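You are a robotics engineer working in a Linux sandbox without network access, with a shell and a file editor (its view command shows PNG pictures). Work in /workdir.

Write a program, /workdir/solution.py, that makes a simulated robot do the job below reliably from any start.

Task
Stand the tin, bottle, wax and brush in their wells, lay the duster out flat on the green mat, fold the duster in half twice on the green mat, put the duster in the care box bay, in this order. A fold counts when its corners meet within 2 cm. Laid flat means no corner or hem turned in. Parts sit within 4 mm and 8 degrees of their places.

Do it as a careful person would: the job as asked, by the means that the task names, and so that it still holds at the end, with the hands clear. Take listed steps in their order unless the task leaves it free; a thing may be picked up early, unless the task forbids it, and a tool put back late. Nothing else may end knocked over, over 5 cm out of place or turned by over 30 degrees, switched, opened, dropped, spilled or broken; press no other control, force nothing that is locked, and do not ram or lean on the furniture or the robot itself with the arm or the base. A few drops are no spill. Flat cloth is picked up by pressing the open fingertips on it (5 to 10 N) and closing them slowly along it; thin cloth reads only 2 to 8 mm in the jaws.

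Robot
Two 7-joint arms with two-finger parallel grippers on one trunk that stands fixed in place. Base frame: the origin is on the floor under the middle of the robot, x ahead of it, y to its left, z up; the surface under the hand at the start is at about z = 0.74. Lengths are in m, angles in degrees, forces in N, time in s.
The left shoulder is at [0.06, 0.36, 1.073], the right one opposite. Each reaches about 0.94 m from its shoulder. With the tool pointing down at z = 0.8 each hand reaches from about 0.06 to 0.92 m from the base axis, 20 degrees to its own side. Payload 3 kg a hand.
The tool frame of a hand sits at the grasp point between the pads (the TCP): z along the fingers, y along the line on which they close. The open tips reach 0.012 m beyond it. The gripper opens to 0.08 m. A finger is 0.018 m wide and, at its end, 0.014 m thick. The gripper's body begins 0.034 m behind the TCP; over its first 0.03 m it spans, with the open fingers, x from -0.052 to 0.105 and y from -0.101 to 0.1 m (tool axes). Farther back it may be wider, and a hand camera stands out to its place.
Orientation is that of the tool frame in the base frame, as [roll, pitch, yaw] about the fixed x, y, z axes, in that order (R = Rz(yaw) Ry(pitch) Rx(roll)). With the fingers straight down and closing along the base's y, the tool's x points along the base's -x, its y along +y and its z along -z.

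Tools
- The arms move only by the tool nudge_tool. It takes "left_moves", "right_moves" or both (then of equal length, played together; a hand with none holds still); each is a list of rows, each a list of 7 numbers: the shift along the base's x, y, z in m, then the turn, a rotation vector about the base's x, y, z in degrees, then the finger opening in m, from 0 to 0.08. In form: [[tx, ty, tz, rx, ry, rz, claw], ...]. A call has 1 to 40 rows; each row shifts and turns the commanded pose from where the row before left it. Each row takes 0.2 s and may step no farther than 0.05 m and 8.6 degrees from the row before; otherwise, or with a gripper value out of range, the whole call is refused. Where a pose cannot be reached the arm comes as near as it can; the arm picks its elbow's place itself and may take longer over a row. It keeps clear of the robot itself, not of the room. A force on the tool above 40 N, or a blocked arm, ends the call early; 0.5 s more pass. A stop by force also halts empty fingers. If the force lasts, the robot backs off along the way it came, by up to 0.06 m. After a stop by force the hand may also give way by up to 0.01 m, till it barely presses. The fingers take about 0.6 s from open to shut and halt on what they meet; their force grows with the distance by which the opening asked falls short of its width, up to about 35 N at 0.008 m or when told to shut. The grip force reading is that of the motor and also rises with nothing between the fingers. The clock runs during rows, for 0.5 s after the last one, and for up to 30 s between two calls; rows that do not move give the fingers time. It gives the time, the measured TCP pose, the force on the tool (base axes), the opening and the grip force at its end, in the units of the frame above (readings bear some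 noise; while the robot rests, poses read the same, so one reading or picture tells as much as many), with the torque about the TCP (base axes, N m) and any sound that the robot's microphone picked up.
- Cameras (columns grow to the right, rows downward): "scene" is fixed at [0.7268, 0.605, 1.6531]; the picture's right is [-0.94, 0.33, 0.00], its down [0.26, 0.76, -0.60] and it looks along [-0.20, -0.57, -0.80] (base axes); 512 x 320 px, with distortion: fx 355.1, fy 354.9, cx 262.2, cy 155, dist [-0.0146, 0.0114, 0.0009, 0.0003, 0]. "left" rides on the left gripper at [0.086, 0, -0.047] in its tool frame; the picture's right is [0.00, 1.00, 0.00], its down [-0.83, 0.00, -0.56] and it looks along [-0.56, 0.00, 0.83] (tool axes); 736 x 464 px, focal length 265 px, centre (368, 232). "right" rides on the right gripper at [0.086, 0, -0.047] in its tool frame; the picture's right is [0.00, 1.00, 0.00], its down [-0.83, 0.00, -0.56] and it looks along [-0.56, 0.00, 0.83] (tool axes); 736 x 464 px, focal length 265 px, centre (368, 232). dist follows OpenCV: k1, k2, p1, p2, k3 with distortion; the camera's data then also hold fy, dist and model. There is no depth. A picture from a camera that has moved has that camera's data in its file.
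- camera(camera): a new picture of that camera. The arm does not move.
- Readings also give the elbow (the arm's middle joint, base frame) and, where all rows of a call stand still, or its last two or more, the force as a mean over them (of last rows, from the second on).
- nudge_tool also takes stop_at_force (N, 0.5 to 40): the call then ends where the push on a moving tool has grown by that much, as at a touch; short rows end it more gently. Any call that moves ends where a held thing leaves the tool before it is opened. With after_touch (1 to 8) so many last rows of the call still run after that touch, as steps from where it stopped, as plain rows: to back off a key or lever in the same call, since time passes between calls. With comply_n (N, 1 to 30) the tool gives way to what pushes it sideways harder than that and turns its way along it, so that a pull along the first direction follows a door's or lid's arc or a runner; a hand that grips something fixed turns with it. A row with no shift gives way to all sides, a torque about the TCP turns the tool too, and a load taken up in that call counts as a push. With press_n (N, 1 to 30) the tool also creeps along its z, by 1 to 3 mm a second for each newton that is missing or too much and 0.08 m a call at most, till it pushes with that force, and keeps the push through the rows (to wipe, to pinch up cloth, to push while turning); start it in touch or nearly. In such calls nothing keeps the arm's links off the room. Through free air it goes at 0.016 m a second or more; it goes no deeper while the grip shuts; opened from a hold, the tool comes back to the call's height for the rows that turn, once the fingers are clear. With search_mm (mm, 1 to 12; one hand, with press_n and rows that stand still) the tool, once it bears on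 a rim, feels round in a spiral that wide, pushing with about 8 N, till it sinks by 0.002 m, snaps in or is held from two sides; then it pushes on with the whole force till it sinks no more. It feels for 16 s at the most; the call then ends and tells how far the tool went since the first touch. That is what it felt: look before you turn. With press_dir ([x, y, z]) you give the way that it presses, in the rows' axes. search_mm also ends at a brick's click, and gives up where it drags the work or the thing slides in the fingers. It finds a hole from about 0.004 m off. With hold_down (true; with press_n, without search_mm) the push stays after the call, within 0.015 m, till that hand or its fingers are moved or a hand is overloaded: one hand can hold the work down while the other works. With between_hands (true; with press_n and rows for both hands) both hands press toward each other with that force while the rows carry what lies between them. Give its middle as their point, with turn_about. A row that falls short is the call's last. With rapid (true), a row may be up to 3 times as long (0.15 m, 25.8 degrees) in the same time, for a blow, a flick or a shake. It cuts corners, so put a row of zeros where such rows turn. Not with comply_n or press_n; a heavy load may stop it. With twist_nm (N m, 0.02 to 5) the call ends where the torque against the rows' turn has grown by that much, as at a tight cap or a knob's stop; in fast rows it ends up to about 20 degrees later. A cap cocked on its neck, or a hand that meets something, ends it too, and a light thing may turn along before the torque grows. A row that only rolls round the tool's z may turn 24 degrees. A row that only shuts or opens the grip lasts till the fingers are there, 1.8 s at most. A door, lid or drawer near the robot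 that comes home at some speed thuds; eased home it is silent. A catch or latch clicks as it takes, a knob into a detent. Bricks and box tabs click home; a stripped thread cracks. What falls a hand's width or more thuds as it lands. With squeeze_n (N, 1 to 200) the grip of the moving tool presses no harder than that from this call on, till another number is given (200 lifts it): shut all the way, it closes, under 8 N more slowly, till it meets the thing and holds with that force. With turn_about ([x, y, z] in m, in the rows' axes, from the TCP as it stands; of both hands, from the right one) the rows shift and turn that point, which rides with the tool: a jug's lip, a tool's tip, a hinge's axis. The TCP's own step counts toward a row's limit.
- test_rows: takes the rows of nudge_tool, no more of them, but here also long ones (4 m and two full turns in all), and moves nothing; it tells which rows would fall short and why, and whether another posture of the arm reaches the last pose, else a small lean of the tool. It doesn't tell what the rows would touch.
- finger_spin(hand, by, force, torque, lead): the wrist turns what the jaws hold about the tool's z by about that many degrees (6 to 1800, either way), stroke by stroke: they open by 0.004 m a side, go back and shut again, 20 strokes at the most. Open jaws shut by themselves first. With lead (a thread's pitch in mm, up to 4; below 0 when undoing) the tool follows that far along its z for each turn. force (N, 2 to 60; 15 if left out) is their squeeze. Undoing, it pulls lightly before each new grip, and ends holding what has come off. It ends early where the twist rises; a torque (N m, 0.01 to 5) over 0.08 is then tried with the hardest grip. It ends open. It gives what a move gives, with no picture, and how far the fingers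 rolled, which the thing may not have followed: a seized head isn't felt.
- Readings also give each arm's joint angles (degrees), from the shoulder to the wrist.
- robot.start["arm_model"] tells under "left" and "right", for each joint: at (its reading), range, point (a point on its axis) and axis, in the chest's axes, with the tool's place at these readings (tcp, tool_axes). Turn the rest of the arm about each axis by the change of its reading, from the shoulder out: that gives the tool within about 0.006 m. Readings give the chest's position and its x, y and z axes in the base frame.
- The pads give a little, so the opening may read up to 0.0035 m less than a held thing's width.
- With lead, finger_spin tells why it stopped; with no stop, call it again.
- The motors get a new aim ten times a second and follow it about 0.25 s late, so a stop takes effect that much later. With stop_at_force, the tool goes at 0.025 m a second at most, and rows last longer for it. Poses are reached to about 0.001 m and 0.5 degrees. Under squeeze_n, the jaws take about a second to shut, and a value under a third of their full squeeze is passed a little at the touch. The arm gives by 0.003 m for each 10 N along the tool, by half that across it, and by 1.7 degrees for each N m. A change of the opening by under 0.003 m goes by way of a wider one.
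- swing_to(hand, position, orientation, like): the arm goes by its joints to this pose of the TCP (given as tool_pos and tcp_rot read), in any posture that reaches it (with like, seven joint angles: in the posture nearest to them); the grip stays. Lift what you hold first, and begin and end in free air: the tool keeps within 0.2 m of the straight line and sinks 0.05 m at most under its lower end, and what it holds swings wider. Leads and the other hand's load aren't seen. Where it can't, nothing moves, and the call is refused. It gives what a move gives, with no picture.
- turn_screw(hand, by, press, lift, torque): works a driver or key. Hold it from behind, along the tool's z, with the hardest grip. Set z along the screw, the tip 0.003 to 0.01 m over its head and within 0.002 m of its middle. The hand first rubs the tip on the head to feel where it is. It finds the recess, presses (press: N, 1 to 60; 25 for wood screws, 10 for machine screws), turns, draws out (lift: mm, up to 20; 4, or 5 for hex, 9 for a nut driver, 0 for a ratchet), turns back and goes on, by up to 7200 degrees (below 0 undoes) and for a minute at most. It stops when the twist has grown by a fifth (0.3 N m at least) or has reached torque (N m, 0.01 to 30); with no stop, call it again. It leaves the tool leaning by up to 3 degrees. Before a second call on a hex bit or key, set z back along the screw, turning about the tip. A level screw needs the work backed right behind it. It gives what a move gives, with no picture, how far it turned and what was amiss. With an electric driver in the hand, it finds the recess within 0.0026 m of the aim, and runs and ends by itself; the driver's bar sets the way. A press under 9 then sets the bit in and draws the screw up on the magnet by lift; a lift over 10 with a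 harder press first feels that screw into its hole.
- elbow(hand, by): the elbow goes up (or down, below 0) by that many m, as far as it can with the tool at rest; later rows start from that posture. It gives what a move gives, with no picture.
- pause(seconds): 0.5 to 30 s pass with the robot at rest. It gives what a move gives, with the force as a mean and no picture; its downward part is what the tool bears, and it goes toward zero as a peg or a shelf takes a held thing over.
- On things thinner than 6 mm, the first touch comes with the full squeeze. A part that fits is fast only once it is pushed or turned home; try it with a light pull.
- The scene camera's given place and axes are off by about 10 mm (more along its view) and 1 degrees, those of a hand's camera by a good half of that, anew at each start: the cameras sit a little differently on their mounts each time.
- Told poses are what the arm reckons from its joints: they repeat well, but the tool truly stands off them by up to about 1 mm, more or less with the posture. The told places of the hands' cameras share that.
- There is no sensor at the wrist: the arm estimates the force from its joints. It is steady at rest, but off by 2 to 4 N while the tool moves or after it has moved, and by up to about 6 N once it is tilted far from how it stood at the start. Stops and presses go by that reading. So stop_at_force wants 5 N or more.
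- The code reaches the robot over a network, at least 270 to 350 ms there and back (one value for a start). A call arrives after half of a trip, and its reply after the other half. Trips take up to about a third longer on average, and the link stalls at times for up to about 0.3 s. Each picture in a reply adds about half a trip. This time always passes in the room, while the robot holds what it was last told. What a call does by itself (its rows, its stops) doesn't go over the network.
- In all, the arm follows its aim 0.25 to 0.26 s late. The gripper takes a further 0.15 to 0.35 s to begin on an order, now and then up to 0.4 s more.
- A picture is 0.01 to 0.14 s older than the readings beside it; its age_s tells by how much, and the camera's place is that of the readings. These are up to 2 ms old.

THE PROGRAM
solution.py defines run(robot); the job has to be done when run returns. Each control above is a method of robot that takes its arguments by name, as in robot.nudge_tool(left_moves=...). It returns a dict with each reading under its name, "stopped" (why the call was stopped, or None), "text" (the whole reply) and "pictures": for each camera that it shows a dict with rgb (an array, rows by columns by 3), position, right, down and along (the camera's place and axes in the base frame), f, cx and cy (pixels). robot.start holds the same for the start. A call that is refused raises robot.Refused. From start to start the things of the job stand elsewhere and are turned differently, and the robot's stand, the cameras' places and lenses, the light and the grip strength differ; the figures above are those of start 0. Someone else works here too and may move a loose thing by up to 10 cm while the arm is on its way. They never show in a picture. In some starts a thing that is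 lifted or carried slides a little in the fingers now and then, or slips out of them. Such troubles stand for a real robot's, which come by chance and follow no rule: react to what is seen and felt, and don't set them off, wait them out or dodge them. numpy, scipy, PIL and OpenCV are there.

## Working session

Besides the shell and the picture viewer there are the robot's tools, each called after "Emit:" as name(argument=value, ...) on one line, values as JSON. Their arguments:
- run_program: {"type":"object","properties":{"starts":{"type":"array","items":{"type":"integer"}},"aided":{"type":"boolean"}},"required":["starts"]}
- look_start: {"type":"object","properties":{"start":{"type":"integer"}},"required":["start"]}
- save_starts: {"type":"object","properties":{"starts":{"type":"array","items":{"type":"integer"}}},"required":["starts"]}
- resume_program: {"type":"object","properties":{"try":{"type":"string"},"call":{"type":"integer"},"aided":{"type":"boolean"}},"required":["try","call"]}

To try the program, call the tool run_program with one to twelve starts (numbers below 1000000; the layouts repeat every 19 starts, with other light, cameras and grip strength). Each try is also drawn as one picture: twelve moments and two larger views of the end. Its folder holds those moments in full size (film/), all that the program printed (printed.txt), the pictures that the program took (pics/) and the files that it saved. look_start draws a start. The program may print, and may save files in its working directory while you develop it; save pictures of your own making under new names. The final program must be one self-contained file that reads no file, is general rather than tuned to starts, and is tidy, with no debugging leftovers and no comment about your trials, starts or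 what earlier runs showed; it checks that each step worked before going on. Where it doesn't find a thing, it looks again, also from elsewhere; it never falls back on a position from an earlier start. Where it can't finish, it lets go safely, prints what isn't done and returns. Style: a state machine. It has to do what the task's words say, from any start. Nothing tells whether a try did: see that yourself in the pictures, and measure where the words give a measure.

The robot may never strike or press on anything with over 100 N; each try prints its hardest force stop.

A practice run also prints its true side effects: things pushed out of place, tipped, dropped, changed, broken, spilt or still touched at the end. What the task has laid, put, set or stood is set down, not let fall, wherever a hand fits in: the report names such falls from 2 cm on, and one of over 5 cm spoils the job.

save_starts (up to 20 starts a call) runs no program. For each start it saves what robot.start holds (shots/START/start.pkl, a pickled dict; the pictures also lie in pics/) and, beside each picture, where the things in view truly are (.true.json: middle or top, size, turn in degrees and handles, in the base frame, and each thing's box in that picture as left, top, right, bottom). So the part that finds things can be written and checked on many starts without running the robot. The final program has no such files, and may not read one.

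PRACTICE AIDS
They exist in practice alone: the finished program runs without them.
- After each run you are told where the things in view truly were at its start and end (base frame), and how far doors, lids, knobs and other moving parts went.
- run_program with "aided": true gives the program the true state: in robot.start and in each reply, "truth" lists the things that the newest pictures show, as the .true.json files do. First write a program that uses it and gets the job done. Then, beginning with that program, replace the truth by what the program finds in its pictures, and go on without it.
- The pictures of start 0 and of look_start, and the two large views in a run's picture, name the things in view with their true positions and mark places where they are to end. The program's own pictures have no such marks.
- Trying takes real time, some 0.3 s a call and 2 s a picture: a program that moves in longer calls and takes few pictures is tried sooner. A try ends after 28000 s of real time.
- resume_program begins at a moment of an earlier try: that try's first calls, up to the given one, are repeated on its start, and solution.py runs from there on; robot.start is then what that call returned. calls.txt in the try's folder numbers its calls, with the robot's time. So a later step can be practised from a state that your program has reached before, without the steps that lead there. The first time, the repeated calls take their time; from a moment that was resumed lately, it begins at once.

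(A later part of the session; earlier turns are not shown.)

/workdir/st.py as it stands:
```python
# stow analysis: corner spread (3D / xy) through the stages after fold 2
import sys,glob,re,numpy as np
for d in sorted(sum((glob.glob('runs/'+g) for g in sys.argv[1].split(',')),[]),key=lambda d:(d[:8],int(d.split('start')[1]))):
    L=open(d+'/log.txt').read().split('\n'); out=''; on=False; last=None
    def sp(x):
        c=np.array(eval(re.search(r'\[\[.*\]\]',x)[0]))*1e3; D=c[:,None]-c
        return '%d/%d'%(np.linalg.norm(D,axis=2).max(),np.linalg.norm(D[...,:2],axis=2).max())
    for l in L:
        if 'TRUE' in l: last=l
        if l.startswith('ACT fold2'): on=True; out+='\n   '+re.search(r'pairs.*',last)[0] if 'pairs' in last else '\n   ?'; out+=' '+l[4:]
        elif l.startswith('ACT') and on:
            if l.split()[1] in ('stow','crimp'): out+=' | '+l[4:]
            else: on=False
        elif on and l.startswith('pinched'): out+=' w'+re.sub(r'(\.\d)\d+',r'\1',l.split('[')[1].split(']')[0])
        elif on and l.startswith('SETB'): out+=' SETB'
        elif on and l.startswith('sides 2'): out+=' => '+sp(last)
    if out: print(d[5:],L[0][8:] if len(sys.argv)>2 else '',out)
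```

Emit:
run_program(starts=[27,30,34,65,68,36,84,53,64,103,55,66], aided=true)

```text
start 27: the program ran to its end; ended at 296 s after 93 calls; force stops 0; side effects: none; picture: runs/045_start27/film.png
truly, at the start (base frame, m): dubbin tin middle [0.371, 0.16, 0.754], turned -75.0 degrees; oil bottle middle [0.418, 0.233, 0.779], turned -56.0 degrees; wax block middle [0.428, 0.323, 0.757], turned 18.0 degrees; horsehair brush middle [0.427, 0.025, 0.757], turned 47.0 degrees; duster middle [0.543, -0.191, 0.764], its own corners [[0.525, -0.079, 0.741], [0.509, -0.202, 0.741], [0.632, -0.244, 0.743], [0.49, -0.17, 0.755]], 17% lying open; green mat top [0.578, -0.18, 0.74], turned -90.0 degrees; care box bay top [0.591, 0.145, 0.746], turned -90.0 degrees; wooden care box middle [0.628, 0.145, 0.753], turned -90.0 degrees; order box lid flap middle [0.598, 0.487, 0.741], turned to 0.0 degrees (shut 90.0, open 0.0); pocket panel middle [0.668, -0.495, 0.759], turned -90.0 degrees
truly, at the end (base frame, m): dubbin tin middle [0.371, 0.16, 0.754], turned -75.0 degrees; oil bottle middle [0.418, 0.233, 0.779], turned -56.0 degrees; wax block middle [0.428, 0.323, 0.757], turned 18.0 degrees; horsehair brush middle [0.427, 0.025, 0.757], turned 47.0 degrees; duster middle [0.516, -0.237, 0.747], its own corners [[0.476, -0.346, 0.741], [0.426, -0.124, 0.741], [0.46, -0.336, 0.743], [0.452, -0.325, 0.745]], 34% lying open; green mat top [0.578, -0.18, 0.74], turned -90.0 degrees; care box bay top [0.591, 0.145, 0.746], turned -90.0 degrees; order box right lid wing middle [0.489, 0.588, 0.741], turned to 0.0 degrees (shut 90.0, open 0.0); order box right back ear middle [0.48, 0.7, 0.741], turned to 0.0 degrees (shut 90.0, open 0.0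); order box lid middle [0.598, 0.591, 0.741], turned to 0.0 degrees (shut 90.0, open 0.0); order box lid flap middle [0.598, 0.487, 0.741], turned to 0.0 degrees (shut 90.0, open 0.0); order box back wall middle [0.598, 0.699, 0.741], turned to -0.0 degrees (shut 90.0, open 0.0); order box right side middle [0.48, 0.811, 0.741], turned to 0.0 degrees (shut 90.0, open 0.0); order box middle [0.598, 0.811, 0.741], turned 180.0 degrees; order box left lid wing middle [0.707, 0.588, 0.741], turned to 0.0 degrees (shut 90.0, open 0.0); order box left back ear middle [0.716, 0.7, 0.741], turned to 0.0 degrees (shut 90.0, open 0.0)
truly, parts that move: order box lid flap turns from 90 (shut) to 0 (open) degrees: 0 at the start, 0 to 0 on the way, 0 at the end; order box right lid wing turns from 90 (shut) to 0 (open) degrees: 0 at the start, 0 to 0 on the way, 0 at the end; order box right back ear turns from 90 (shut) to 0 (open) degrees: 0 at the start, 0 to 0 on the way, 0 at the end; order box lid turns from 90 (shut) to 0 (open) degrees: 0 at the start, 0 to 0 on the way, 0 at the end; order box back wall turns from 90 (shut) to 0 (open) degrees: -0 at the start, -0 to -0 on the way, -0 at the end; order box right side turns from 90 (shut) to 0 (open) degrees: 0 at the start, 0 to 0 on the way, 0 at the end; order box left lid wing turns from 90 (shut) to 0 (open) degrees: 0 at the start, 0 to 0 on the way, 0 at the end; order box left back ear turns from 90 (shut) to 0 (open) degrees: 0 at the start, 0 to 0 on the way, 0 at the end
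Setback: the fingers did not take up the cloth

start 30: the program ran to its end; ended at 288 s after 90 calls; force stops 0; side effects: none; picture: runs/045_start30/film.png
truly, at the start (base frame, m): dubbin tin middle [0.524, 0.153, 0.754], turned 169.0 degrees; oil bottle middle [0.675, 0.319, 0.779], turned 73.0 degrees; wax block middle [0.489, 0.268, 0.757], turned 35.0 degrees; horsehair brush middle [0.498, 0.059, 0.757], turned -84.0 degrees; duster middle [0.719, -0.186, 0.758], its own corners [[0.664, -0.093, 0.741], [0.699, -0.185, 0.741], [0.818, -0.222, 0.745], [0.643, -0.239, 0.741]], 24% lying open; green mat top [0.678, -0.18, 0.74], turned -90.0 degrees; care box bay top [0.691, 0.145, 0.746], turned -90.0 degrees; wooden care box middle [0.728, 0.145, 0.753], turned -90.0 degrees; order box lid flap middle [0.698, 0.487, 0.741], turned to 0.0 degrees (shut 90.0, open 0.0); pocket panel middle [0.768, -0.495, 0.759], turned -90.0 degrees
truly, at the end (base frame, m): dubbin tin middle [0.524, 0.153, 0.754], turned 169.0 degrees; oil bottle middle [0.675, 0.319, 0.779], turned 73.0 degrees; wax block middle [0.489, 0.268, 0.757], turned 35.0 degrees; horsehair brush middle [0.498, 0.063, 0.757], turned -76.0 degrees; duster middle [0.673, 0.139, 0.754], its own corners [[0.6, 0.067, 0.758], [0.602, 0.098, 0.77], [0.595, 0.068, 0.747], [0.596, 0.079, 0.75]], 24% lying open; green mat top [0.678, -0.18, 0.74], turned -90.0 degrees; care box bay top [0.691, 0.145, 0.746], turned -90.0 degrees; order box right lid wing middle [0.589, 0.588, 0.741], turned to 0.0 degrees (shut 90.0, open 0.0); order box right back ear middle [0.58, 0.7, 0.741], turned to 0.0 degrees (shut 90.0, open 0.0); order box right side middle [0.58, 0.811, 0.741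], turned to 0.0 degrees (shut 90.0, open 0.0); order box lid middle [0.698, 0.591, 0.741], turned to 0.0 degrees (shut 90.0, open 0.0); order box lid flap middle [0.698, 0.487, 0.741], turned to 0.0 degrees (shut 90.0, open 0.0); order box back wall middle [0.698, 0.699, 0.741], turned to -0.0 degrees (shut 90.0, open 0.0)
truly, parts that move: order box lid flap turns from 90 (shut) to 0 (open) degrees: 0 at the start, 0 to 0 on the way, 0 at the end; order box right lid wing turns from 90 (shut) to 0 (open) degrees: 0 at the start, 0 to 0 on the way, 0 at the end; order box lid turns from 90 (shut) to 0 (open) degrees: 0 at the start, 0 to 0 on the way, 0 at the end; order box back wall turns from 90 (shut) to 0 (open) degrees: -0 at the start, -0 to -0 on the way, -0 at the end; order box right back ear turns from 90 (shut) to 0 (open) degrees: 0 at the start, 0 to 0 on the way, 0 at the end; order box right side turns from 90 (shut) to 0 (open) degrees: 0 at the start, 0 to 0 on the way, 0 at the end
The job is done.

start 34: the program ran to its end; ended at 350 s after 114 calls; force stops 1, the hardest at 45 N; side effects: none; picture: runs/045_start34/film.png
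truly, at the start (base frame, m): dubbin tin middle [0.496, 0.192, 0.754], turned 23.0 degrees; oil bottle middle [0.675, 0.307, 0.779], turned -80.0 degrees; wax block middle [0.533, 0.022, 0.757], turned -173.0 degrees; horsehair brush middle [0.49, 0.097, 0.757], turned 180.0 degrees; duster middle [0.653, -0.2, 0.759], its own corners [[0.592, -0.102, 0.741], [0.637, -0.202, 0.741], [0.78, -0.248, 0.754], [0.589, -0.199, 0.741]], 25% lying open; green mat top [0.678, -0.18, 0.74], turned -90.0 degrees; care box bay top [0.691, 0.145, 0.746], turned -90.0 degrees; wooden care box middle [0.728, 0.145, 0.753], turned -90.0 degrees
truly, at the end (base frame, m): dubbin tin middle [0.496, 0.192, 0.754], turned 23.0 degrees; oil bottle middle [0.675, 0.307, 0.779], turned -80.0 degrees; wax block middle [0.53, 0.03, 0.757], turned -175.0 degrees; horsehair brush middle [0.49, 0.097, 0.757], turned 180.0 degrees; duster middle [0.573, -0.207, 0.749], its own corners [[0.519, -0.295, 0.762], [0.505, -0.082, 0.778], [0.525, -0.313, 0.741], [0.506, -0.295, 0.741]], 32% lying open; green mat top [0.678, -0.18, 0.74], turned -90.0 degrees; care box bay top [0.691, 0.145, 0.746], turned -90.0 degrees
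truly, parts that move: order box right lid wing turns from 90 (shut) to 0 (open) degrees: 0 at the start, 0 to 0 on the way, 0 at the end; order box right back ear turns from 90 (shut) to 0 (open) degrees: 0 at the start, 0 to 0 on the way, 0 at the end; order box right side turns from 90 (shut) to 0 (open) degrees: 0 at the start, 0 to 0 on the way, 0 at the end; order box lid turns from 90 (shut) to 0 (open) degrees: 0 at the start, 0 to 0 on the way, 0 at the end; order box lid flap turns from 90 (shut) to 0 (open) degrees: 0 at the start, 0 to 0 on the way, 0 at the end; order box back wall turns from 90 (shut) to 0 (open) degrees: -0 at the start, -0 to -0 on the way, -0 at the end
Setback: the fingers did not take up the cloth
Setback: stopped in row 7 (right hand): the force on the tool passed its limit at 45 N (the readings are from after the stop); the commanded pose is now the measured one
Setback: the fingers did not take up the cloth

start 65: the program ran to its end; ended at 381 s after 125 calls; force stops 0; side effects: none; picture: runs/045_start65/film.png
truly, at the start (base frame, m): dubbin tin middle [0.371, 0.16, 0.754], turned -75.0 degrees; oil bottle middle [0.418, 0.233, 0.779], turned -56.0 degrees; wax block middle [0.428, 0.323, 0.757], turned 18.0 degrees; horsehair brush middle [0.427, 0.025, 0.757], turned 47.0 degrees; duster middle [0.543, -0.191, 0.764], its own corners [[0.525, -0.079, 0.741], [0.509, -0.202, 0.741], [0.632, -0.244, 0.743], [0.49, -0.17, 0.755]], 17% lying open; care box bay top [0.591, 0.145, 0.746], turned -90.0 degrees; wooden care box middle [0.628, 0.145, 0.753], turned -90.0 degrees; pocket panel middle [0.668, -0.495, 0.759], turned -90.0 degrees; order box lid flap middle [0.598, 0.487, 0.741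], turned to 0.0 degrees (shut 90.0, open 0.0); flap panel middle [0.758, -0.495, 0.759], turned -90.0 degrees; ring tab middle [0.863, -0.417, 0.759], turned -90.0 degrees; panel rest middle [0.773, -0.495, 0.748], turned -90.0 degrees; cat badge middle [0.86, -0.495, 0.759], turned -90.0 degrees; order box lid middle [0.598, 0.591, 0.741], turned to 0.0 degrees (shut 90.0, open 0.0)
truly, at the end (base frame, m): dubbin tin middle [0.371, 0.16, 0.754], turned -75.0 degrees; oil bottle middle [0.418, 0.233, 0.779], turned -56.0 degrees; wax block middle [0.428, 0.323, 0.757], turned 18.0 degrees; horsehair brush middle [0.416, 0.081, 0.757], turned 108.0 degrees; duster middle [0.579, 0.13, 0.753], its own corners [[0.519, 0.045, 0.75], [0.52, 0.086, 0.768], [0.517, 0.051, 0.749], [0.503, 0.059, 0.747]], 26% lying open; green mat top [0.578, -0.18, 0.74], turned -90.0 degrees; care box bay top [0.591, 0.145, 0.746], turned -90.0 degrees; order box right lid wing middle [0.489, 0.588, 0.741], turned to 0.0 degrees (shut 90.0, open 0.0); order box right back ear middle [0.48, 0.7, 0.741], turned to 0.0 degrees (shut 90.0, open 0.0); order box lid middle [0.598, 0.591, 0.741], turned to 0.0 degrees (shut 90.0, open 0.0); order box lid flap middle [0.598, 0.487, 0.741], turned to 0.0 degrees (shut 90.0, open 0.0); order box back wall middle [0.598, 0.699, 0.741], turned to -0.0 degrees (shut 90.0, open 0.0); order box right side middle [0.48, 0.811, 0.741], turned to 0.0 degrees (shut 90.0, open 0.0); pocket panel middle [0.668, -0.495, 0.759], turned -90.0 degrees; order box middle [0.598, 0.811, 0.741], turned 180.0 degrees; order box left lid wing middle [0.707, 0.588, 0.741], turned to 0.0 degrees (shut 90.0, open 0.0)
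truly, parts that move: order box lid flap turns from 90 (shut) to 0 (open) degrees: 0 at the start, 0 to 0 on the way, 0 at the end; order box lid turns from 90 (shut) to 0 (open) degrees: 0 at the start, 0 to 0 on the way, 0 at the end; order box right lid wing turns from 90 (shut) to 0 (open) degrees: 0 at the start, 0 to 0 on the way, 0 at the end; order box right back ear turns from 90 (shut) to 0 (open) degrees: 0 at the start, 0 to 0 on the way, 0 at the end; order box back wall turns from 90 (shut) to 0 (open) degrees: -0 at the start, -0 to -0 on the way, -0 at the end; order box right side turns from 90 (shut) to 0 (open) degrees: 0 at the start, 0 to 0 on the way, 0 at the end; order box left lid wing turns from 90 (shut) to 0 (open) degrees: 0 at the start, 0 to 0 on the way, 0 at the end; order box left back ear turns from 90 (shut) to 0 (open) degrees: 0 at the start, 0 to 0 on the way, 0 at the end
Setback: the fingers did not take up the cloth
Setback: the fingers did not take up the cloth
The job is done.

start 68: the program ran to its end; ended at 306 s after 92 calls; force stops 0; side effects: none; picture: runs/045_start68/film.png
truly, at the start (base frame, m): dubbin tin middle [0.524, 0.153, 0.754], turned 169.0 degrees; oil bottle middle [0.675, 0.319, 0.779], turned 73.0 degrees; wax block middle [0.489, 0.269, 0.757], turned 35.0 degrees; horsehair brush middle [0.498, 0.059, 0.757], turned -84.0 degrees; duster middle [0.719, -0.186, 0.758], its own corners [[0.664, -0.093, 0.741], [0.699, -0.185, 0.741], [0.818, -0.221, 0.745], [0.644, -0.239, 0.741]], 24% lying open; green mat top [0.678, -0.18, 0.74], turned -90.0 degrees; care box bay top [0.691, 0.145, 0.746], turned -90.0 degrees; wooden care box middle [0.728, 0.145, 0.753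], turned -90.0 degrees; pocket panel middle [0.768, -0.495, 0.759], turned -90.0 degrees; flap panel middle [0.858, -0.495, 0.759], turned -90.0 degrees
truly, at the end (base frame, m): dubbin tin middle [0.524, 0.153, 0.754], turned 169.0 degrees; oil bottle middle [0.675, 0.319, 0.779], turned 73.0 degrees; wax block middle [0.489, 0.269, 0.757], turned 35.0 degrees; horsehair brush middle [0.498, 0.064, 0.757], turned -73.0 degrees; duster middle [0.673, 0.128, 0.753], its own corners [[0.611, 0.062, 0.77], [0.609, 0.094, 0.762], [0.604, 0.046, 0.751], [0.602, 0.054, 0.75]], 26% lying open; green mat top [0.678, -0.18, 0.74], turned -90.0 degrees; care box bay top [0.691, 0.145, 0.746], turned -90.0 degrees; order box right lid wing middle [0.589, 0.588, 0.741], turned to 0.0 degrees (shut 90.0, open 0.0); order box right back ear middle [0.58, 0.7, 0.741], turned to 0.0 degrees (shut 90.0, open 0.0); order box right side middle [0.58, 0.811, 0.741], turned to 0.0 degrees (shut 90.0, open 0.0); order box lid middle [0.698, 0.591, 0.741], turned to 0.0 degrees (shut 90.0, open 0.0); order box lid flap middle [0.698, 0.488, 0.741], turned to 0.0 degrees (shut 90.0, open 0.0); order box back wall middle [0.698, 0.699, 0.741], turned to -0.0 degrees (shut 90.0, open 0.0)
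truly, parts that move: order box right lid wing turns from 90 (shut) to 0 (open) degrees: 0 at the start, 0 to 0 on the way, 0 at the end; order box right back ear turns from 90 (shut) to 0 (open) degrees: 0 at the start, 0 to 0 on the way, 0 at the end; order box right side turns from 90 (shut) to 0 (open) degrees: 0 at the start, 0 to 0 on the way, 0 at the end; order box lid turns from 90 (shut) to 0 (open) degrees: 0 at the start, 0 to 0 on the way, 0 at the end; order box lid flap turns from 90 (shut) to 0 (open) degrees: 0 at the start, 0 to 0 on the way, 0 at the end; order box back wall turns from 90 (shut) to 0 (open) degrees: -0 at the start, -0 to -0 on the way, -0 at the end
The job is done.

start 36: the program ran to its end; ended at 460 s after 139 calls; force stops 0; side effects: none; picture: runs/045_start36/film.png
truly, at the start (base frame, m): dubbin tin middle [0.528, 0.32, 0.754], turned 103.0 degrees; oil bottle middle [0.617, 0.354, 0.779], turned 83.0 degrees; wax block middle [0.529, 0.245, 0.757], turned 122.0 degrees; horsehair brush middle [0.485, 0.165, 0.757], turned -151.0 degrees; duster middle [0.687, -0.172, 0.762], its own corners [[0.655, -0.062, 0.746], [0.669, -0.184, 0.741], [0.786, -0.202, 0.747], [0.617, -0.143, 0.741]], 19% lying open; green mat top [0.678, -0.13, 0.74], turned -90.0 degrees; care box bay top [0.691, 0.195, 0.746], turned -90.0 degrees; wooden care box middle [0.728, 0.195, 0.753], turned -90.0 degrees; order box lid flap middle [0.698, 0.537, 0.741], turned to 0.0 degrees (shut 90.0, open 0.0)
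truly, at the end (base frame, m): dubbin tin middle [0.528, 0.32, 0.754], turned 103.0 degrees; oil bottle middle [0.617, 0.354, 0.779], turned 83.0 degrees; wax block middle [0.529, 0.245, 0.757], turned 122.0 degrees; horsehair brush middle [0.485, 0.165, 0.757], turned -151.0 degrees; duster middle [0.669, 0.181, 0.752], its own corners [[0.599, 0.113, 0.76], [0.597, 0.11, 0.748], [0.603, 0.104, 0.751], [0.598, 0.111, 0.75]], 25% lying open; green mat top [0.678, -0.13, 0.74], turned -90.0 degrees; care box bay top [0.691, 0.195, 0.746], turned -90.0 degrees; order box right lid wing middle [0.589, 0.638, 0.741], turned to 0.0 degrees (shut 90.0, open 0.0); order box right back ear middle [0.58, 0.75, 0.741], turned to 0.0 degrees (shut 90.0, open 0.0); order box lid flap middle [0.698, 0.537, 0.741], turned to 0.0 degrees (shut 90.0, open 0.0); order box lid middle [0.698, 0.641, 0.741], turned to 0.0 degrees (shut 90.0, open 0.0); order box right side middle [0.58, 0.861, 0.741], turned to 0.0 degrees (shut 90.0, open 0.0); order box back wall middle [0.698, 0.749, 0.741], turned to -0.0 degrees (shut 90.0, open 0.0)
truly, parts that move: order box lid flap turns from 90 (shut) to 0 (open) degrees: 0 at the start, 0 to 0 on the way, 0 at the end; order box right lid wing turns from 90 (shut) to 0 (open) degrees: 0 at the start, 0 to 0 on the way, 0 at the end; order box right back ear turns from 90 (shut) to 0 (open) degrees: 0 at the start, 0 to 0 on the way, 0 at the end; order box lid turns from 90 (shut) to 0 (open) degrees: 0 at the start, 0 to 0 on the way, 0 at the end; order box right side turns from 90 (shut) to 0 (open) degrees: 0 at the start, 0 to 0 on the way, 0 at the end; order box back wall turns from 90 (shut) to 0 (open) degrees: -0 at the start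, -0 to -0 on the way, -0 at the end; order box left lid wing turns from 90 (shut) to 0 (open) degrees: 0 at the start, 0 to 0 on the way, 0 at the end
The job is done.

start 84: the program ran to its end; ended at 349 s after 114 calls; force stops 0; side effects: none; picture: runs/045_start84/film.png
truly, at the start (base frame, m): dubbin tin middle [0.371, 0.16, 0.754], turned -75.0 degrees; oil bottle middle [0.418, 0.233, 0.779], turned -56.0 degrees; wax block middle [0.428, 0.323, 0.757], turned 18.0 degrees; horsehair brush middle [0.427, 0.025, 0.757], turned 47.0 degrees; duster middle [0.543, -0.191, 0.764], its own corners [[0.525, -0.079, 0.741], [0.509, -0.202, 0.741], [0.632, -0.244, 0.743], [0.49, -0.17, 0.755]], 17% lying open; green mat top [0.578, -0.18, 0.74], turned -90.0 degrees; care box bay top [0.591, 0.145, 0.746], turned -90.0 degrees; wooden care box middle [0.628, 0.145, 0.753], turned -90.0 degrees; order box lid flap middle [0.598, 0.487, 0.741], turned to 0.0 degrees (shut 90.0, open 0.0); pocket panel middle [0.668, -0.495, 0.759], turned -90.0 degrees; order box lid middle [0.598, 0.591, 0.741], turned to 0.0 degrees (shut 90.0, open 0.0); flap panel middle [0.758, -0.495, 0.759], turned -90.0 degrees; order box left lid wing middle [0.707, 0.588, 0.741], turned to 0.0 degrees (shut 90.0, open 0.0); ring tab middle [0.863, -0.417, 0.759], turned -90.0 degrees
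truly, at the end (base frame, m): dubbin tin middle [0.371, 0.16, 0.754], turned -75.0 degrees; oil bottle middle [0.418, 0.233, 0.779], turned -56.0 degrees; wax block middle [0.428, 0.323, 0.757], turned 18.0 degrees; horsehair brush middle [0.427, 0.025, 0.757], turned 47.0 degrees; duster middle [0.607, -0.171, 0.743], its own corners [[0.449, -0.307, 0.752], [0.476, -0.017, 0.743], [0.771, -0.042, 0.745], [0.666, -0.235, 0.742]], 93% lying open; green mat top [0.578, -0.18, 0.74], turned -90.0 degrees; care box bay top [0.591, 0.145, 0.746], turned -90.0 degrees
truly, parts that move: order box lid flap turns from 90 (shut) to 0 (open) degrees: 0 at the start, 0 to 0 on the way, 0 at the end; order box lid turns from 90 (shut) to 0 (open) degrees: 0 at the start, 0 to 0 on the way, 0 at the end; order box left lid wing turns from 90 (shut) to 0 (open) degrees: 0 at the start, 0 to 0 on the way, 0 at the end; order box right lid wing turns from 90 (shut) to 0 (open) degrees: 0 at the start, 0 to 0 on the way, 0 at the end; order box back wall turns from 90 (shut) to 0 (open) degrees: -0 at the start, -0 to -0 on the way, -0 at the end; order box left back ear turns from 90 (shut) to 0 (open) degrees: 0 at the start, 0 to 0 on the way, 0 at the end; order box right back ear turns from 90 (shut) to 0 (open) degrees: 0 at the start, 0 to 0 on the way, 0 at the end; order box right side turns from 90 (shut) to 0 (open) degrees: 0 at the start, 0 to 0 on the way, 0 at the end
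Setback: the fingers did not take up the cloth
Setback: the fingers did not take up the cloth

start 53: the program ran to its end; ended at 312 s after 92 calls; force stops 0; side effects: none; picture: runs/045_start53/film.png
truly, at the start (base frame, m): dubbin tin middle [0.496, 0.192, 0.754], turned 23.0 degrees; oil bottle middle [0.675, 0.307, 0.779], turned -80.0 degrees; wax block middle [0.533, 0.022, 0.757], turned -173.0 degrees; horsehair brush middle [0.49, 0.097, 0.757], turned 180.0 degrees; duster middle [0.653, -0.2, 0.759], its own corners [[0.592, -0.102, 0.741], [0.637, -0.202, 0.741], [0.78, -0.248, 0.754], [0.589, -0.199, 0.741]], 25% lying open; green mat top [0.678, -0.18, 0.74], turned -90.0 degrees; care box bay top [0.691, 0.145, 0.746], turned -90.0 degrees; wooden care box middle [0.728, 0.145, 0.753], turned -90.0 degrees; order box lid flap middle [0.698, 0.487, 0.741], turned to 0.0 degrees (shut 90.0, open 0.0); order box right lid wing middle [0.589, 0.588, 0.741], turned to 0.0 degrees (shut 90.0, open 0.0)
truly, at the end (base frame, m): dubbin tin middle [0.496, 0.192, 0.754], turned 23.0 degrees; oil bottle middle [0.675, 0.307, 0.779], turned -80.0 degrees; wax block middle [0.533, 0.022, 0.757], turned -173.0 degrees; horsehair brush middle [0.49, 0.097, 0.757], turned 180.0 degrees; duster middle [0.715, -0.165, 0.752], its own corners [[0.58, -0.096, 0.749], [0.723, -0.031, 0.745], [0.799, -0.258, 0.741], [0.704, -0.137, 0.745]], 33% lying open; green mat top [0.678, -0.18, 0.74], turned -90.0 degrees; care box bay top [0.691, 0.145, 0.746], turned -90.0 degrees; order box right lid wing middle [0.589, 0.588, 0.741], turned to 0.0 degrees (shut 90.0, open 0.0); order box right back ear middle [0.58, 0.7, 0.741],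 turned to 0.0 degrees (shut 90.0, open 0.0); order box right side middle [0.58, 0.811, 0.741], turned to 0.0 degrees (shut 90.0, open 0.0); order box lid middle [0.698, 0.591, 0.741], turned to 0.0 degrees (shut 90.0, open 0.0); order box lid flap middle [0.698, 0.487, 0.741], turned to 0.0 degrees (shut 90.0, open 0.0); order box back wall middle [0.698, 0.699, 0.741], turned to -0.0 degrees (shut 90.0, open 0.0)
truly, parts that move: order box lid flap turns from 90 (shut) to 0 (open) degrees: 0 at the start, 0 to 0 on the way, 0 at the end; order box right lid wing turns from 90 (shut) to 0 (open) degrees: 0 at the start, 0 to 0 on the way, 0 at the end; order box right back ear turns from 90 (shut) to 0 (open) degrees: 0 at the start, 0 to 0 on the way, 0 at the end; order box right side turns from 90 (shut) to 0 (open) degrees: 0 at the start, 0 to 0 on the way, 0 at the end; order box lid turns from 90 (shut) to 0 (open) degrees: 0 at the start, 0 to 0 on the way, 0 at the end; order box back wall turns from 90 (shut) to 0 (open) degrees: -0 at the start, -0 to -0 on the way, -0 at the end
Setback: the fingers did not take up the cloth

start 64: the program ran to its end; ended at 495 s after 167 calls; force stops 0; side effects: none; picture: runs/045_start64/film.png
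truly, at the start (base frame, m): dubbin tin middle [0.538, 0.155, 0.754], turned -83.0 degrees; oil bottle middle [0.626, 0.274, 0.779], turned -161.0 degrees; wax block middle [0.545, 0.091, 0.757], turned -13.0 degrees; horsehair brush middle [0.506, 0.237, 0.757], turned 115.0 degrees; duster middle [0.71, -0.206, 0.761], its own corners [[0.635, -0.095, 0.744], [0.692, -0.233, 0.741], [0.85, -0.225, 0.741], [0.631, -0.231, 0.754]], 22% lying open; green mat top [0.678, -0.23, 0.74], turned -90.0 degrees; care box bay top [0.691, 0.095, 0.746], turned -90.0 degrees; order box lid flap middle [0.698, 0.437, 0.741], turned to 0.0 degrees (shut 90.0, open 0.0); wooden care box middle [0.728, 0.095, 0.753], turned -90.0 degrees; order box right lid wing middle [0.589, 0.538, 0.741], turned to 0.0 degrees (shut 90.0, open 0.0); order box lid middle [0.698, 0.541, 0.741], turned to 0.0 degrees (shut 90.0, open 0.0); order box left lid wing middle [0.807, 0.537, 0.741], turned to 0.0 degrees (shut 90.0, open 0.0)
truly, at the end (base frame, m): dubbin tin middle [0.538, 0.155, 0.754], turned -83.0 degrees; oil bottle middle [0.626, 0.274, 0.779], turned -161.0 degrees; wax block middle [0.545, 0.091, 0.757], turned -13.0 degrees; horsehair brush middle [0.506, 0.237, 0.757], turned 115.0 degrees; duster middle [0.67, 0.085, 0.753], its own corners [[0.603, 0.019, 0.748], [0.601, 0.023, 0.747], [0.599, 0.016, 0.76], [0.593, 0.01, 0.749]], 26% lying open; green mat top [0.678, -0.23, 0.74], turned -90.0 degrees; care box bay top [0.691, 0.095, 0.746], turned -90.0 degrees; order box right back ear middle [0.58, 0.65, 0.741], turned to 0.0 degrees (shut 90.0, open 0.0); order box right lid wing middle [0.589, 0.538, 0.741], turned to 0.0 degrees (shut 90.0, open 0.0); order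 box right side middle [0.58, 0.761, 0.741], turned to 0.0 degrees (shut 90.0, open 0.0); order box lid middle [0.698, 0.541, 0.741], turned to 0.0 degrees (shut 90.0, open 0.0); order box back wall middle [0.698, 0.649, 0.741], turned to -0.0 degrees (shut 90.0, open 0.0); order box lid flap middle [0.698, 0.437, 0.741], turned to 0.0 degrees (shut 90.0, open 0.0); order box right front ear middle [0.58, 0.873, 0.741], turned to -0.0 degrees (shut 90.0, open 0.0); order box middle [0.698, 0.761, 0.741], turned 180.0 degrees
truly, parts that move: order box lid flap turns from 90 (shut) to 0 (open) degrees: 0 at the start, 0 to 0 on the way, 0 at the end; order box right lid wing turns from 90 (shut) to 0 (open) degrees: 0 at the start, 0 to 0 on the way, 0 at the end; order box lid turns from 90 (shut) to 0 (open) degrees: 0 at the start, 0 to 0 on the way, 0 at the end; order box left lid wing turns from 90 (shut) to 0 (open) degrees: 0 at the start, 0 to 0 on the way, 0 at the end; order box right back ear turns from 90 (shut) to 0 (open) degrees: 0 at the start, 0 to 0 on the way, 0 at the end; order box right side turns from 90 (shut) to 0 (open) degrees: 0 at the start, 0 to 0 on the way, 0 at the end; order box back wall turns from 90 (shut) to 0 (open) degrees: -0 at the start, -0 to -0 on the way, -0 at the end; order box right front ear turns from 90 (shut) to 0 (open) degrees: -0 at the start, -0 to -0 on the way, -0 at the end
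Setback: the fingers did not take up the cloth
Setback: the fingers did not take up the cloth
The job is done.

start 103: the program ran to its end; ended at 348 s after 112 calls; force stops 0; side effects: none; picture: runs/045_start103/film.png
truly, at the start (base frame, m): dubbin tin middle [0.371, 0.16, 0.754], turned -75.0 degrees; oil bottle middle [0.418, 0.233, 0.779], turned -56.0 degrees; wax block middle [0.428, 0.323, 0.757], turned 18.0 degrees; horsehair brush middle [0.427, 0.025, 0.757], turned 47.0 degrees; duster middle [0.543, -0.191, 0.764], its own corners [[0.525, -0.079, 0.741], [0.509, -0.202, 0.741], [0.632, -0.244, 0.743], [0.49, -0.17, 0.755]], 17% lying open; care box bay top [0.591, 0.145, 0.746], turned -90.0 degrees; wooden care box middle [0.628, 0.145, 0.753], turned -90.0 degrees; pocket panel middle [0.668, -0.495, 0.759], turned -90.0 degrees; order box lid flap middle [0.598, 0.487, 0.741], turned to 0.0 degrees (shut 90.0, open 0.0); flap panel middle [0.758, -0.495, 0.759], turned -90.0 degrees; panel rest middle [0.773, -0.495, 0.748], turned -90.0 degrees; ring tab middle [0.863, -0.417, 0.759], turned -90.0 degrees
truly, at the end (base frame, m): dubbin tin middle [0.371, 0.16, 0.754], turned -75.0 degrees; oil bottle middle [0.418, 0.233, 0.779], turned -56.0 degrees; wax block middle [0.428, 0.323, 0.757], turned 18.0 degrees; horsehair brush middle [0.427, 0.025, 0.757], turned 47.0 degrees; duster middle [0.61, -0.184, 0.744], its own corners [[0.522, -0.046, 0.755], [0.458, -0.318, 0.743], [0.748, -0.329, 0.751], [0.759, -0.061, 0.744]], 86% lying open; green mat top [0.578, -0.18, 0.74], turned -90.0 degrees; care box bay top [0.591, 0.145, 0.746], turned -90.0 degrees
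truly, parts that move: order box lid flap turns from 90 (shut) to 0 (open) degrees: 0 at the start, 0 to 0 on the way, 0 at the end; order box right lid wing turns from 90 (shut) to 0 (open) degrees: 0 at the start, 0 to 0 on the way, 0 at the end; order box right back ear turns from 90 (shut) to 0 (open) degrees: 0 at the start, 0 to 0 on the way, 0 at the end; order box lid turns from 90 (shut) to 0 (open) degrees: 0 at the start, 0 to 0 on the way, 0 at the end; order box back wall turns from 90 (shut) to 0 (open) degrees: -0 at the start, -0 to -0 on the way, -0 at the end; order box left lid wing turns from 90 (shut) to 0 (open) degrees: 0 at the start, 0 to 0 on the way, 0 at the end; order box left back ear turns from 90 (shut) to 0 (open) degrees: 0 at the start, 0 to 0 on the way, 0 at the end; order box right side turns from 90 (shut) to 0 (open) degrees: 0 at the start, 0 to 0 on the way, 0 at the end
Setback: the fingers did not take up the cloth

start 55: the program ran to its end; ended at 429 s after 130 calls; force stops 0; side effects: none; picture: runs/045_start55/film.png
truly, at the start (base frame, m): dubbin tin middle [0.528, 0.32, 0.754], turned 103.0 degrees; oil bottle middle [0.616, 0.354, 0.779], turned 83.0 degrees; wax block middle [0.529, 0.246, 0.757], turned 122.0 degrees; horsehair brush middle [0.485, 0.165, 0.757], turned -151.0 degrees; duster middle [0.687, -0.172, 0.762], its own corners [[0.655, -0.062, 0.746], [0.669, -0.183, 0.741], [0.787, -0.202, 0.747], [0.617, -0.143, 0.741]], 19% lying open; green mat top [0.678, -0.13, 0.74], turned -90.0 degrees; care box bay top [0.691, 0.195, 0.746], turned -90.0 degrees; wooden care box middle [0.728, 0.195, 0.753], turned -90.0 degrees; pocket panel middle [0.768, -0.445, 0.759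], turned -90.0 degrees; order box lid flap middle [0.698, 0.538, 0.741], turned to 0.0 degrees (shut 90.0, open 0.0)
truly, at the end (base frame, m): dubbin tin middle [0.528, 0.32, 0.754], turned 103.0 degrees; oil bottle middle [0.616, 0.354, 0.779], turned 83.0 degrees; wax block middle [0.529, 0.246, 0.757], turned 122.0 degrees; horsehair brush middle [0.485, 0.165, 0.757], turned -151.0 degrees; duster middle [0.668, 0.189, 0.754], its own corners [[0.594, 0.124, 0.763], [0.595, 0.134, 0.767], [0.597, 0.148, 0.767], [0.592, 0.125, 0.757]], 24% lying open; green mat top [0.678, -0.13, 0.74], turned -90.0 degrees; care box bay top [0.691, 0.195, 0.746], turned -90.0 degrees; order box right lid wing middle [0.589, 0.638, 0.741], turned to 0.0 degrees (shut 90.0, open 0.0); order box right back ear middle [0.58, 0.75, 0.741], turned to 0.0 degrees (shut 90.0, open 0.0); order box lid flap middle [0.698, 0.538, 0.741], turned to 0.0 degrees (shut 90.0, open 0.0); order box lid middle [0.698, 0.641, 0.741], turned to 0.0 degrees (shut 90.0, open 0.0); order box right side middle [0.58, 0.861, 0.741], turned to 0.0 degrees (shut 90.0, open 0.0); order box back wall middle [0.698, 0.749, 0.741], turned to -0.0 degrees (shut 90.0, open 0.0)
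truly, parts that move: order box lid flap turns from 90 (shut) to 0 (open) degrees: 0 at the start, 0 to 0 on the way, 0 at the end; order box right lid wing turns from 90 (shut) to 0 (open) degrees: 0 at the start, 0 to 0 on the way, 0 at the end; order box right back ear turns from 90 (shut) to 0 (open) degrees: 0 at the start, 0 to 0 on the way, 0 at the end; order box lid turns from 90 (shut) to 0 (open) degrees: 0 at the start, 0 to 0 on the way, 0 at the end; order box right side turns from 90 (shut) to 0 (open) degrees: 0 at the start, 0 to 0 on the way, 0 at the end; order box back wall turns from 90 (shut) to 0 (open) degrees: -0 at the start, -0 to -0 on the way, -0 at the end
Setback: the duster has slipped out of the jaws
The job is done.

start 66: the program ran to its end; ended at 365 s after 130 calls; force stops 0; side effects: none; picture: runs/045_start66/film.png
truly, at the start (base frame, m): dubbin tin middle [0.49, 0.147, 0.754], turned -65.0 degrees; oil bottle middle [0.472, 0.238, 0.779], turned -149.0 degrees; wax block middle [0.578, 0.203, 0.757], turned 14.0 degrees; horsehair brush middle [0.536, -0.051, 0.757], turned -78.0 degrees; duster middle [0.676, -0.336, 0.756], its own corners [[0.683, -0.201, 0.745], [0.684, -0.308, 0.741], [0.772, -0.44, 0.741], [0.565, -0.34, 0.741]], 33% lying open; green mat top [0.678, -0.28, 0.74], turned -90.0 degrees; care box bay top [0.691, 0.045, 0.746], turned -90.0 degrees; wooden care box middle [0.728, 0.045, 0.753], turned -90.0 degrees; order box lid flap middle [0.698, 0.387, 0.741], turned to 0.0 degrees (shut 90.0, open 0.0); order box right lid wing middle [0.589, 0.488, 0.741], turned to 0.0 degrees (shut 90.0, open 0.0); order box lid middle [0.698, 0.491, 0.741], turned to 0.0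 degrees (shut 90.0, open 0.0)
truly, at the end (base frame, m): dubbin tin middle [0.49, 0.147, 0.754], turned -65.0 degrees; oil bottle middle [0.472, 0.238, 0.779], turned -149.0 degrees; wax block middle [0.578, 0.203, 0.757], turned 14.0 degrees; horsehair brush middle [0.536, -0.051, 0.757], turned -78.0 degrees; duster middle [0.616, -0.243, 0.742], its own corners [[0.748, -0.395, 0.754], [0.763, -0.111, 0.755], [0.48, -0.088, 0.75], [0.461, -0.379, 0.741]], 98% lying open; green mat top [0.678, -0.28, 0.74], turned -90.0 degrees; care box bay top [0.691, 0.045, 0.746], turned -90.0 degrees; order box right back ear middle [0.58, 0.6, 0.741], turned to 0.0 degrees (shut 90.0, open 0.0); order box right lid wing middle [0.589, 0.488, 0.741], turned to 0.0 degrees (shut 90.0, open 0.0); order box right side middle [0.58, 0.711, 0.741], turned to 0.0 degrees (shut 90.0, open 0.0); order box back wall middle [0.698, 0.599, 0.741], turned to -0.0 degrees (shut 90.0, open 0.0); order box right front ear middle [0.58, 0.823, 0.741], turned to -0.0 degrees (shut 90.0, open 0.0); order box lid middle [0.698, 0.491, 0.741], turned to 0.0 degrees (shut 90.0, open 0.0); wooden care box middle [0.728, 0.045, 0.753], turned -90.0 degrees; order box middle [0.698, 0.711, 0.741], turned 180.0 degrees
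truly, parts that move: order box lid flap turns from 90 (shut) to 0 (open) degrees: 0 at the start, 0 to 0 on the way, 0 at the end; order box right lid wing turns from 90 (shut) to 0 (open) degrees: 0 at the start, 0 to 0 on the way, 0 at the end; order box lid turns from 90 (shut) to 0 (open) degrees: 0 at the start, 0 to 0 on the way, 0 at the end; order box right back ear turns from 90 (shut) to 0 (open) degrees: 0 at the start, 0 to 0 on the way, 0 at the end; order box right side turns from 90 (shut) to 0 (open) degrees: 0 at the start, 0 to 0 on the way, 0 at the end; order box back wall turns from 90 (shut) to 0 (open) degrees: -0 at the start, -0 to -0 on the way, -0 at the end; order box right front ear turns from 90 (shut) to 0 (open) degrees: -0 at the start, -0 to -0 on the way, -0 at the end
Setback: the duster is not in sight
Setback: the duster is not in sight
Setback: the duster is not in sight
Setback: the duster is not in sight
```

```bash
cd /workdir; python3 st.py '045_*' v | sed -E "s/'skip'.*'once': 1,//"; python3 f2.py '045_*' | cut -c1-200; for s in 27 30 34 65 68 36 84 53 64 103 55 66; do echo -n "$s: "; grep -E '^ACT|^SETB|TRUE|^sides' runs/045_start$s/log.txt | awk '/TRUE/{t=$2} /^sides 0/{printf "%s ",t} /^ACT/{printf "%s>",$2} /^SETB/{printf "! "}'; echo; done
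```

```text
045_start27 { 's': 0.33} 
   pairs [17. 37.] fold2 w10.5 => 227/227 => 227/227
045_start30 { 's': 0.33} 
   pairs [5. 9.] fold2 w5.5 => 32/28 | crimp w3.5 => 36/20 | stow w4.0 => 38/31
045_start34 { 's': 0.33} 
   pairs [16. 25.] fold2 SETB
   pairs [16. 25.] fold2 w2.5 SETB
   pairs [19. 25.] fold2 w3.2 => 234/231 => 234/231
045_start36 { 's': 0.2, 'roll': 20, 'lead': 15} 
   pairs [ 7. 18.] fold2 w4.8 => 21/14 | crimp w3.6 => 27/8 | stow w2.9 => 13/9
045_start55 { 's': 0.14, 'roll': 25, 'lead': 25} 
   pairs [2. 7.] fold2 w5.1 => 26/19 | crimp w4.4 => 41/35 | stow w4.1 => 25/24
045_start64 { 's': 0.2} 
   pairs [ 9. 24.] fold2 w3.1 => 35/35 | crimp w4.1 => 41/41 | stow w4.3 => 15/15
045_start65 { 's': 0.2, 'roll': 20, 'lead': 15} 
   pairs [14. 35.] fold2 w2.8 SETB
   pairs [22. 34.] fold2 w3.4 => 39/34 | crimp w3.4 => 41/33 | stow w3.4 => 44/41
045_start68 { 's': 0.2, 'roll': 20, 'lead': 15} 
   pairs [11. 21.] fold2 w8.1 => 42/39 | crimp w6.8 => 32/22 | stow w3.7 => 49/48
045_start27  111 120 | 10.5 9.7 10.0 [99.9, 0.4, 23.8, 3.8] 1.3 corner gaps [7, 13, 11, 15] [99.9, 0.4, 23.8, 3.8] 1.3 corner gaps [7, 13, 11, 15]
   before L3,L4 ( -5  15  7) (  0   0  1)  pinched (  5  -5 27) (  8  -8  1)
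   after L1..L4 (  0   0  1) (-24  21  5) (-16  10  3) (-50 222  1)  max 227  laid L3,L4 (-22  25 29) (-52 217  1)
045_start30  080 091 | 5.5 3.1 3.1 [11.5, 1.0, -1.4, 3.3] 1.0 corner gaps [6, 6, 4, 2]
   before L3,L4 ( -2   3  7) (  0   0  4)  pinched ( 22 -41 38) ( 15 -21  6)
   after L1..L4 (  0   0  1) ( -3   8  2) (  0 -10 10) (  6  18 25)  max 32  laid L3,L4 ( 23   7 36) ( 24  38 28)
045_start34  137 146 | 3.2 2.9 2.9 [94.5, 5.7, -52.9, 46.3] 1.2 corner gaps [4, 16, 6, -4] [94.5, 5.7, -52.9, 46.3] 1.2 corner gaps [4, 16, 6, -4]
   before L3,L4 ( -5 -18  2) (  0   0  1)  pinched (  1 -36  5) (  9 -21  1)
   after L1..L4 (  0   0  1) ( 19 -18  1) ( -1 213 38) ( 13   0 22)  max 234  laid L3,L4 (  0 214 38) ( 12  37 20)
045_start36  137 146 | 4.8 2.7 2.6 [5.1, 9.5, -3.1, 0.6] 1.0 corner gaps [3, 10, 3, 4]
   before L3,L4 ( -1 -13 14) (  0   0  1)  pinched ( 12 -44 25) (  9 -31 17)
   after L1..L4 (  0   0  1) ( -1  -7  2) ( -6   7  1) ( -5   7 18)  max 21  laid L3,L4 (  2  12 24) ( 13  21 30)
045_start55  128 138 | 5.1 4.8 4.8 [2.1, 1.1, -2.9, 3.7] 1.0 corner gaps [5, 3, 1, 6]
   before L3,L4 (  0  -1  3) (  0   0  1)  pinched (  0 -36  6) (  0 -36  1)
   after L1..L4 (  0   0  6) ( -2  -1  7) ( -6  16 21) ( -4  18 25)  max 26  laid L3,L4 ( -9  93 17) ( -8  96 10)
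045_start64  171 180 | 3.1 3.1 2.9 [0.6, 0.6, 3.4, 7.3] 1.0 corner gaps [6, 6, 12, 4]
   before L3,L4 ( -3  -7  5) (  0   0  1)  pinched ( 25 -36 28) (  4 -35  1)
   after L1..L4 (  0   0  1) (-17 -17  1) (-17 -31  1) (-16 -22 17)  max 35  laid L3,L4 (  8   0 37) (-14  13 16)
045_start65  122 131 | 3.4 3.4 3.4 [8.7, -4.1, -12.5, 2.1] 0.9 corner gaps [4, 6, -3, 5]
   before L3,L4 (  1   9 21) (  0   0  1)  pinched (  1 -37 22) ( 10 -18  1)
   after L1..L4 (  0   0  2) (-25  11  2) (-17  -8  1) (-23  26 20)  max 39  laid L3,L4 (-27  54 22) (-23  86 15)
045_start68  083 093 | 8.1 8.1 7.7 [9.4, 2.8, -3.7, 3.3] 1.0 corner gaps [5, 4, 2, 2]
   before L3,L4 (-12  16  7) (  0   0  1)  pinched ( -1 -14 28) ( -4 -16  2)
   after L1..L4 (  0   0  1) (  0   8  3) (  0   5 14) ( 10  38 17)  max 42  laid L3,L4 (  3  33 36) (  9  39 14)
27: 0.17 tip>! 0.19 drag>0.43 tip>0.86 hem>0.97 fold1>fold2>unfold>
30: 0.24 tip>0.61 hem>0.97 fold1>fold2>crimp>stow>
34: 0.25 tip>! 0.26 tip>0.51 hem>0.92 hem>0.97 fold1>fold2>! fold2>! fold2>unfold>
65: 0.17 tip>! 0.19 drag>0.38 tip>0.7 hem>0.97 fold1>fold2>! fold2>crimp>stow>
68: 0.24 tip>0.65 hem>0.97 fold1>fold2>crimp>stow>
36: 0.19 tip>0.51 hem>0.63 tip>0.49 tip>0.94 hem>0.97 fold1>fold2>crimp>stow>
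84: 0.17 tip>! 0.19 drag>0.4 tip>! 0.4 tip>0.39 hem>0.83 tip>0.87 hem>0.93 
53: 0.25 tip>! 0.25 tip>0.4 tip>0.35 tip>0.3 tip>0.33 
64: 0.22 tip>! 0.23 drag>0.4 tip>0.69 tip>! 0.69 tip>0.94 hem>0.99 slide>0.99 fold1>fold2>crimp>stow>
103: 0.17 tip>! 0.18 drag>0.37 tip>0.42 tip>0.53 tip>0.86 hem>0.95 hem>0.86 
55: 0.19 tip>! 0.38 tip>0.67 hem>0.81 hem>0.96 fold1>fold2>crimp>stow>
66: 0.33 drag>0.39 tip>0.71 hem>0.95 hem>0.98 tip>! 0.98 hem>0.98 tip>! 0.98 tip>! 0.98 tip>! 0.98 
```

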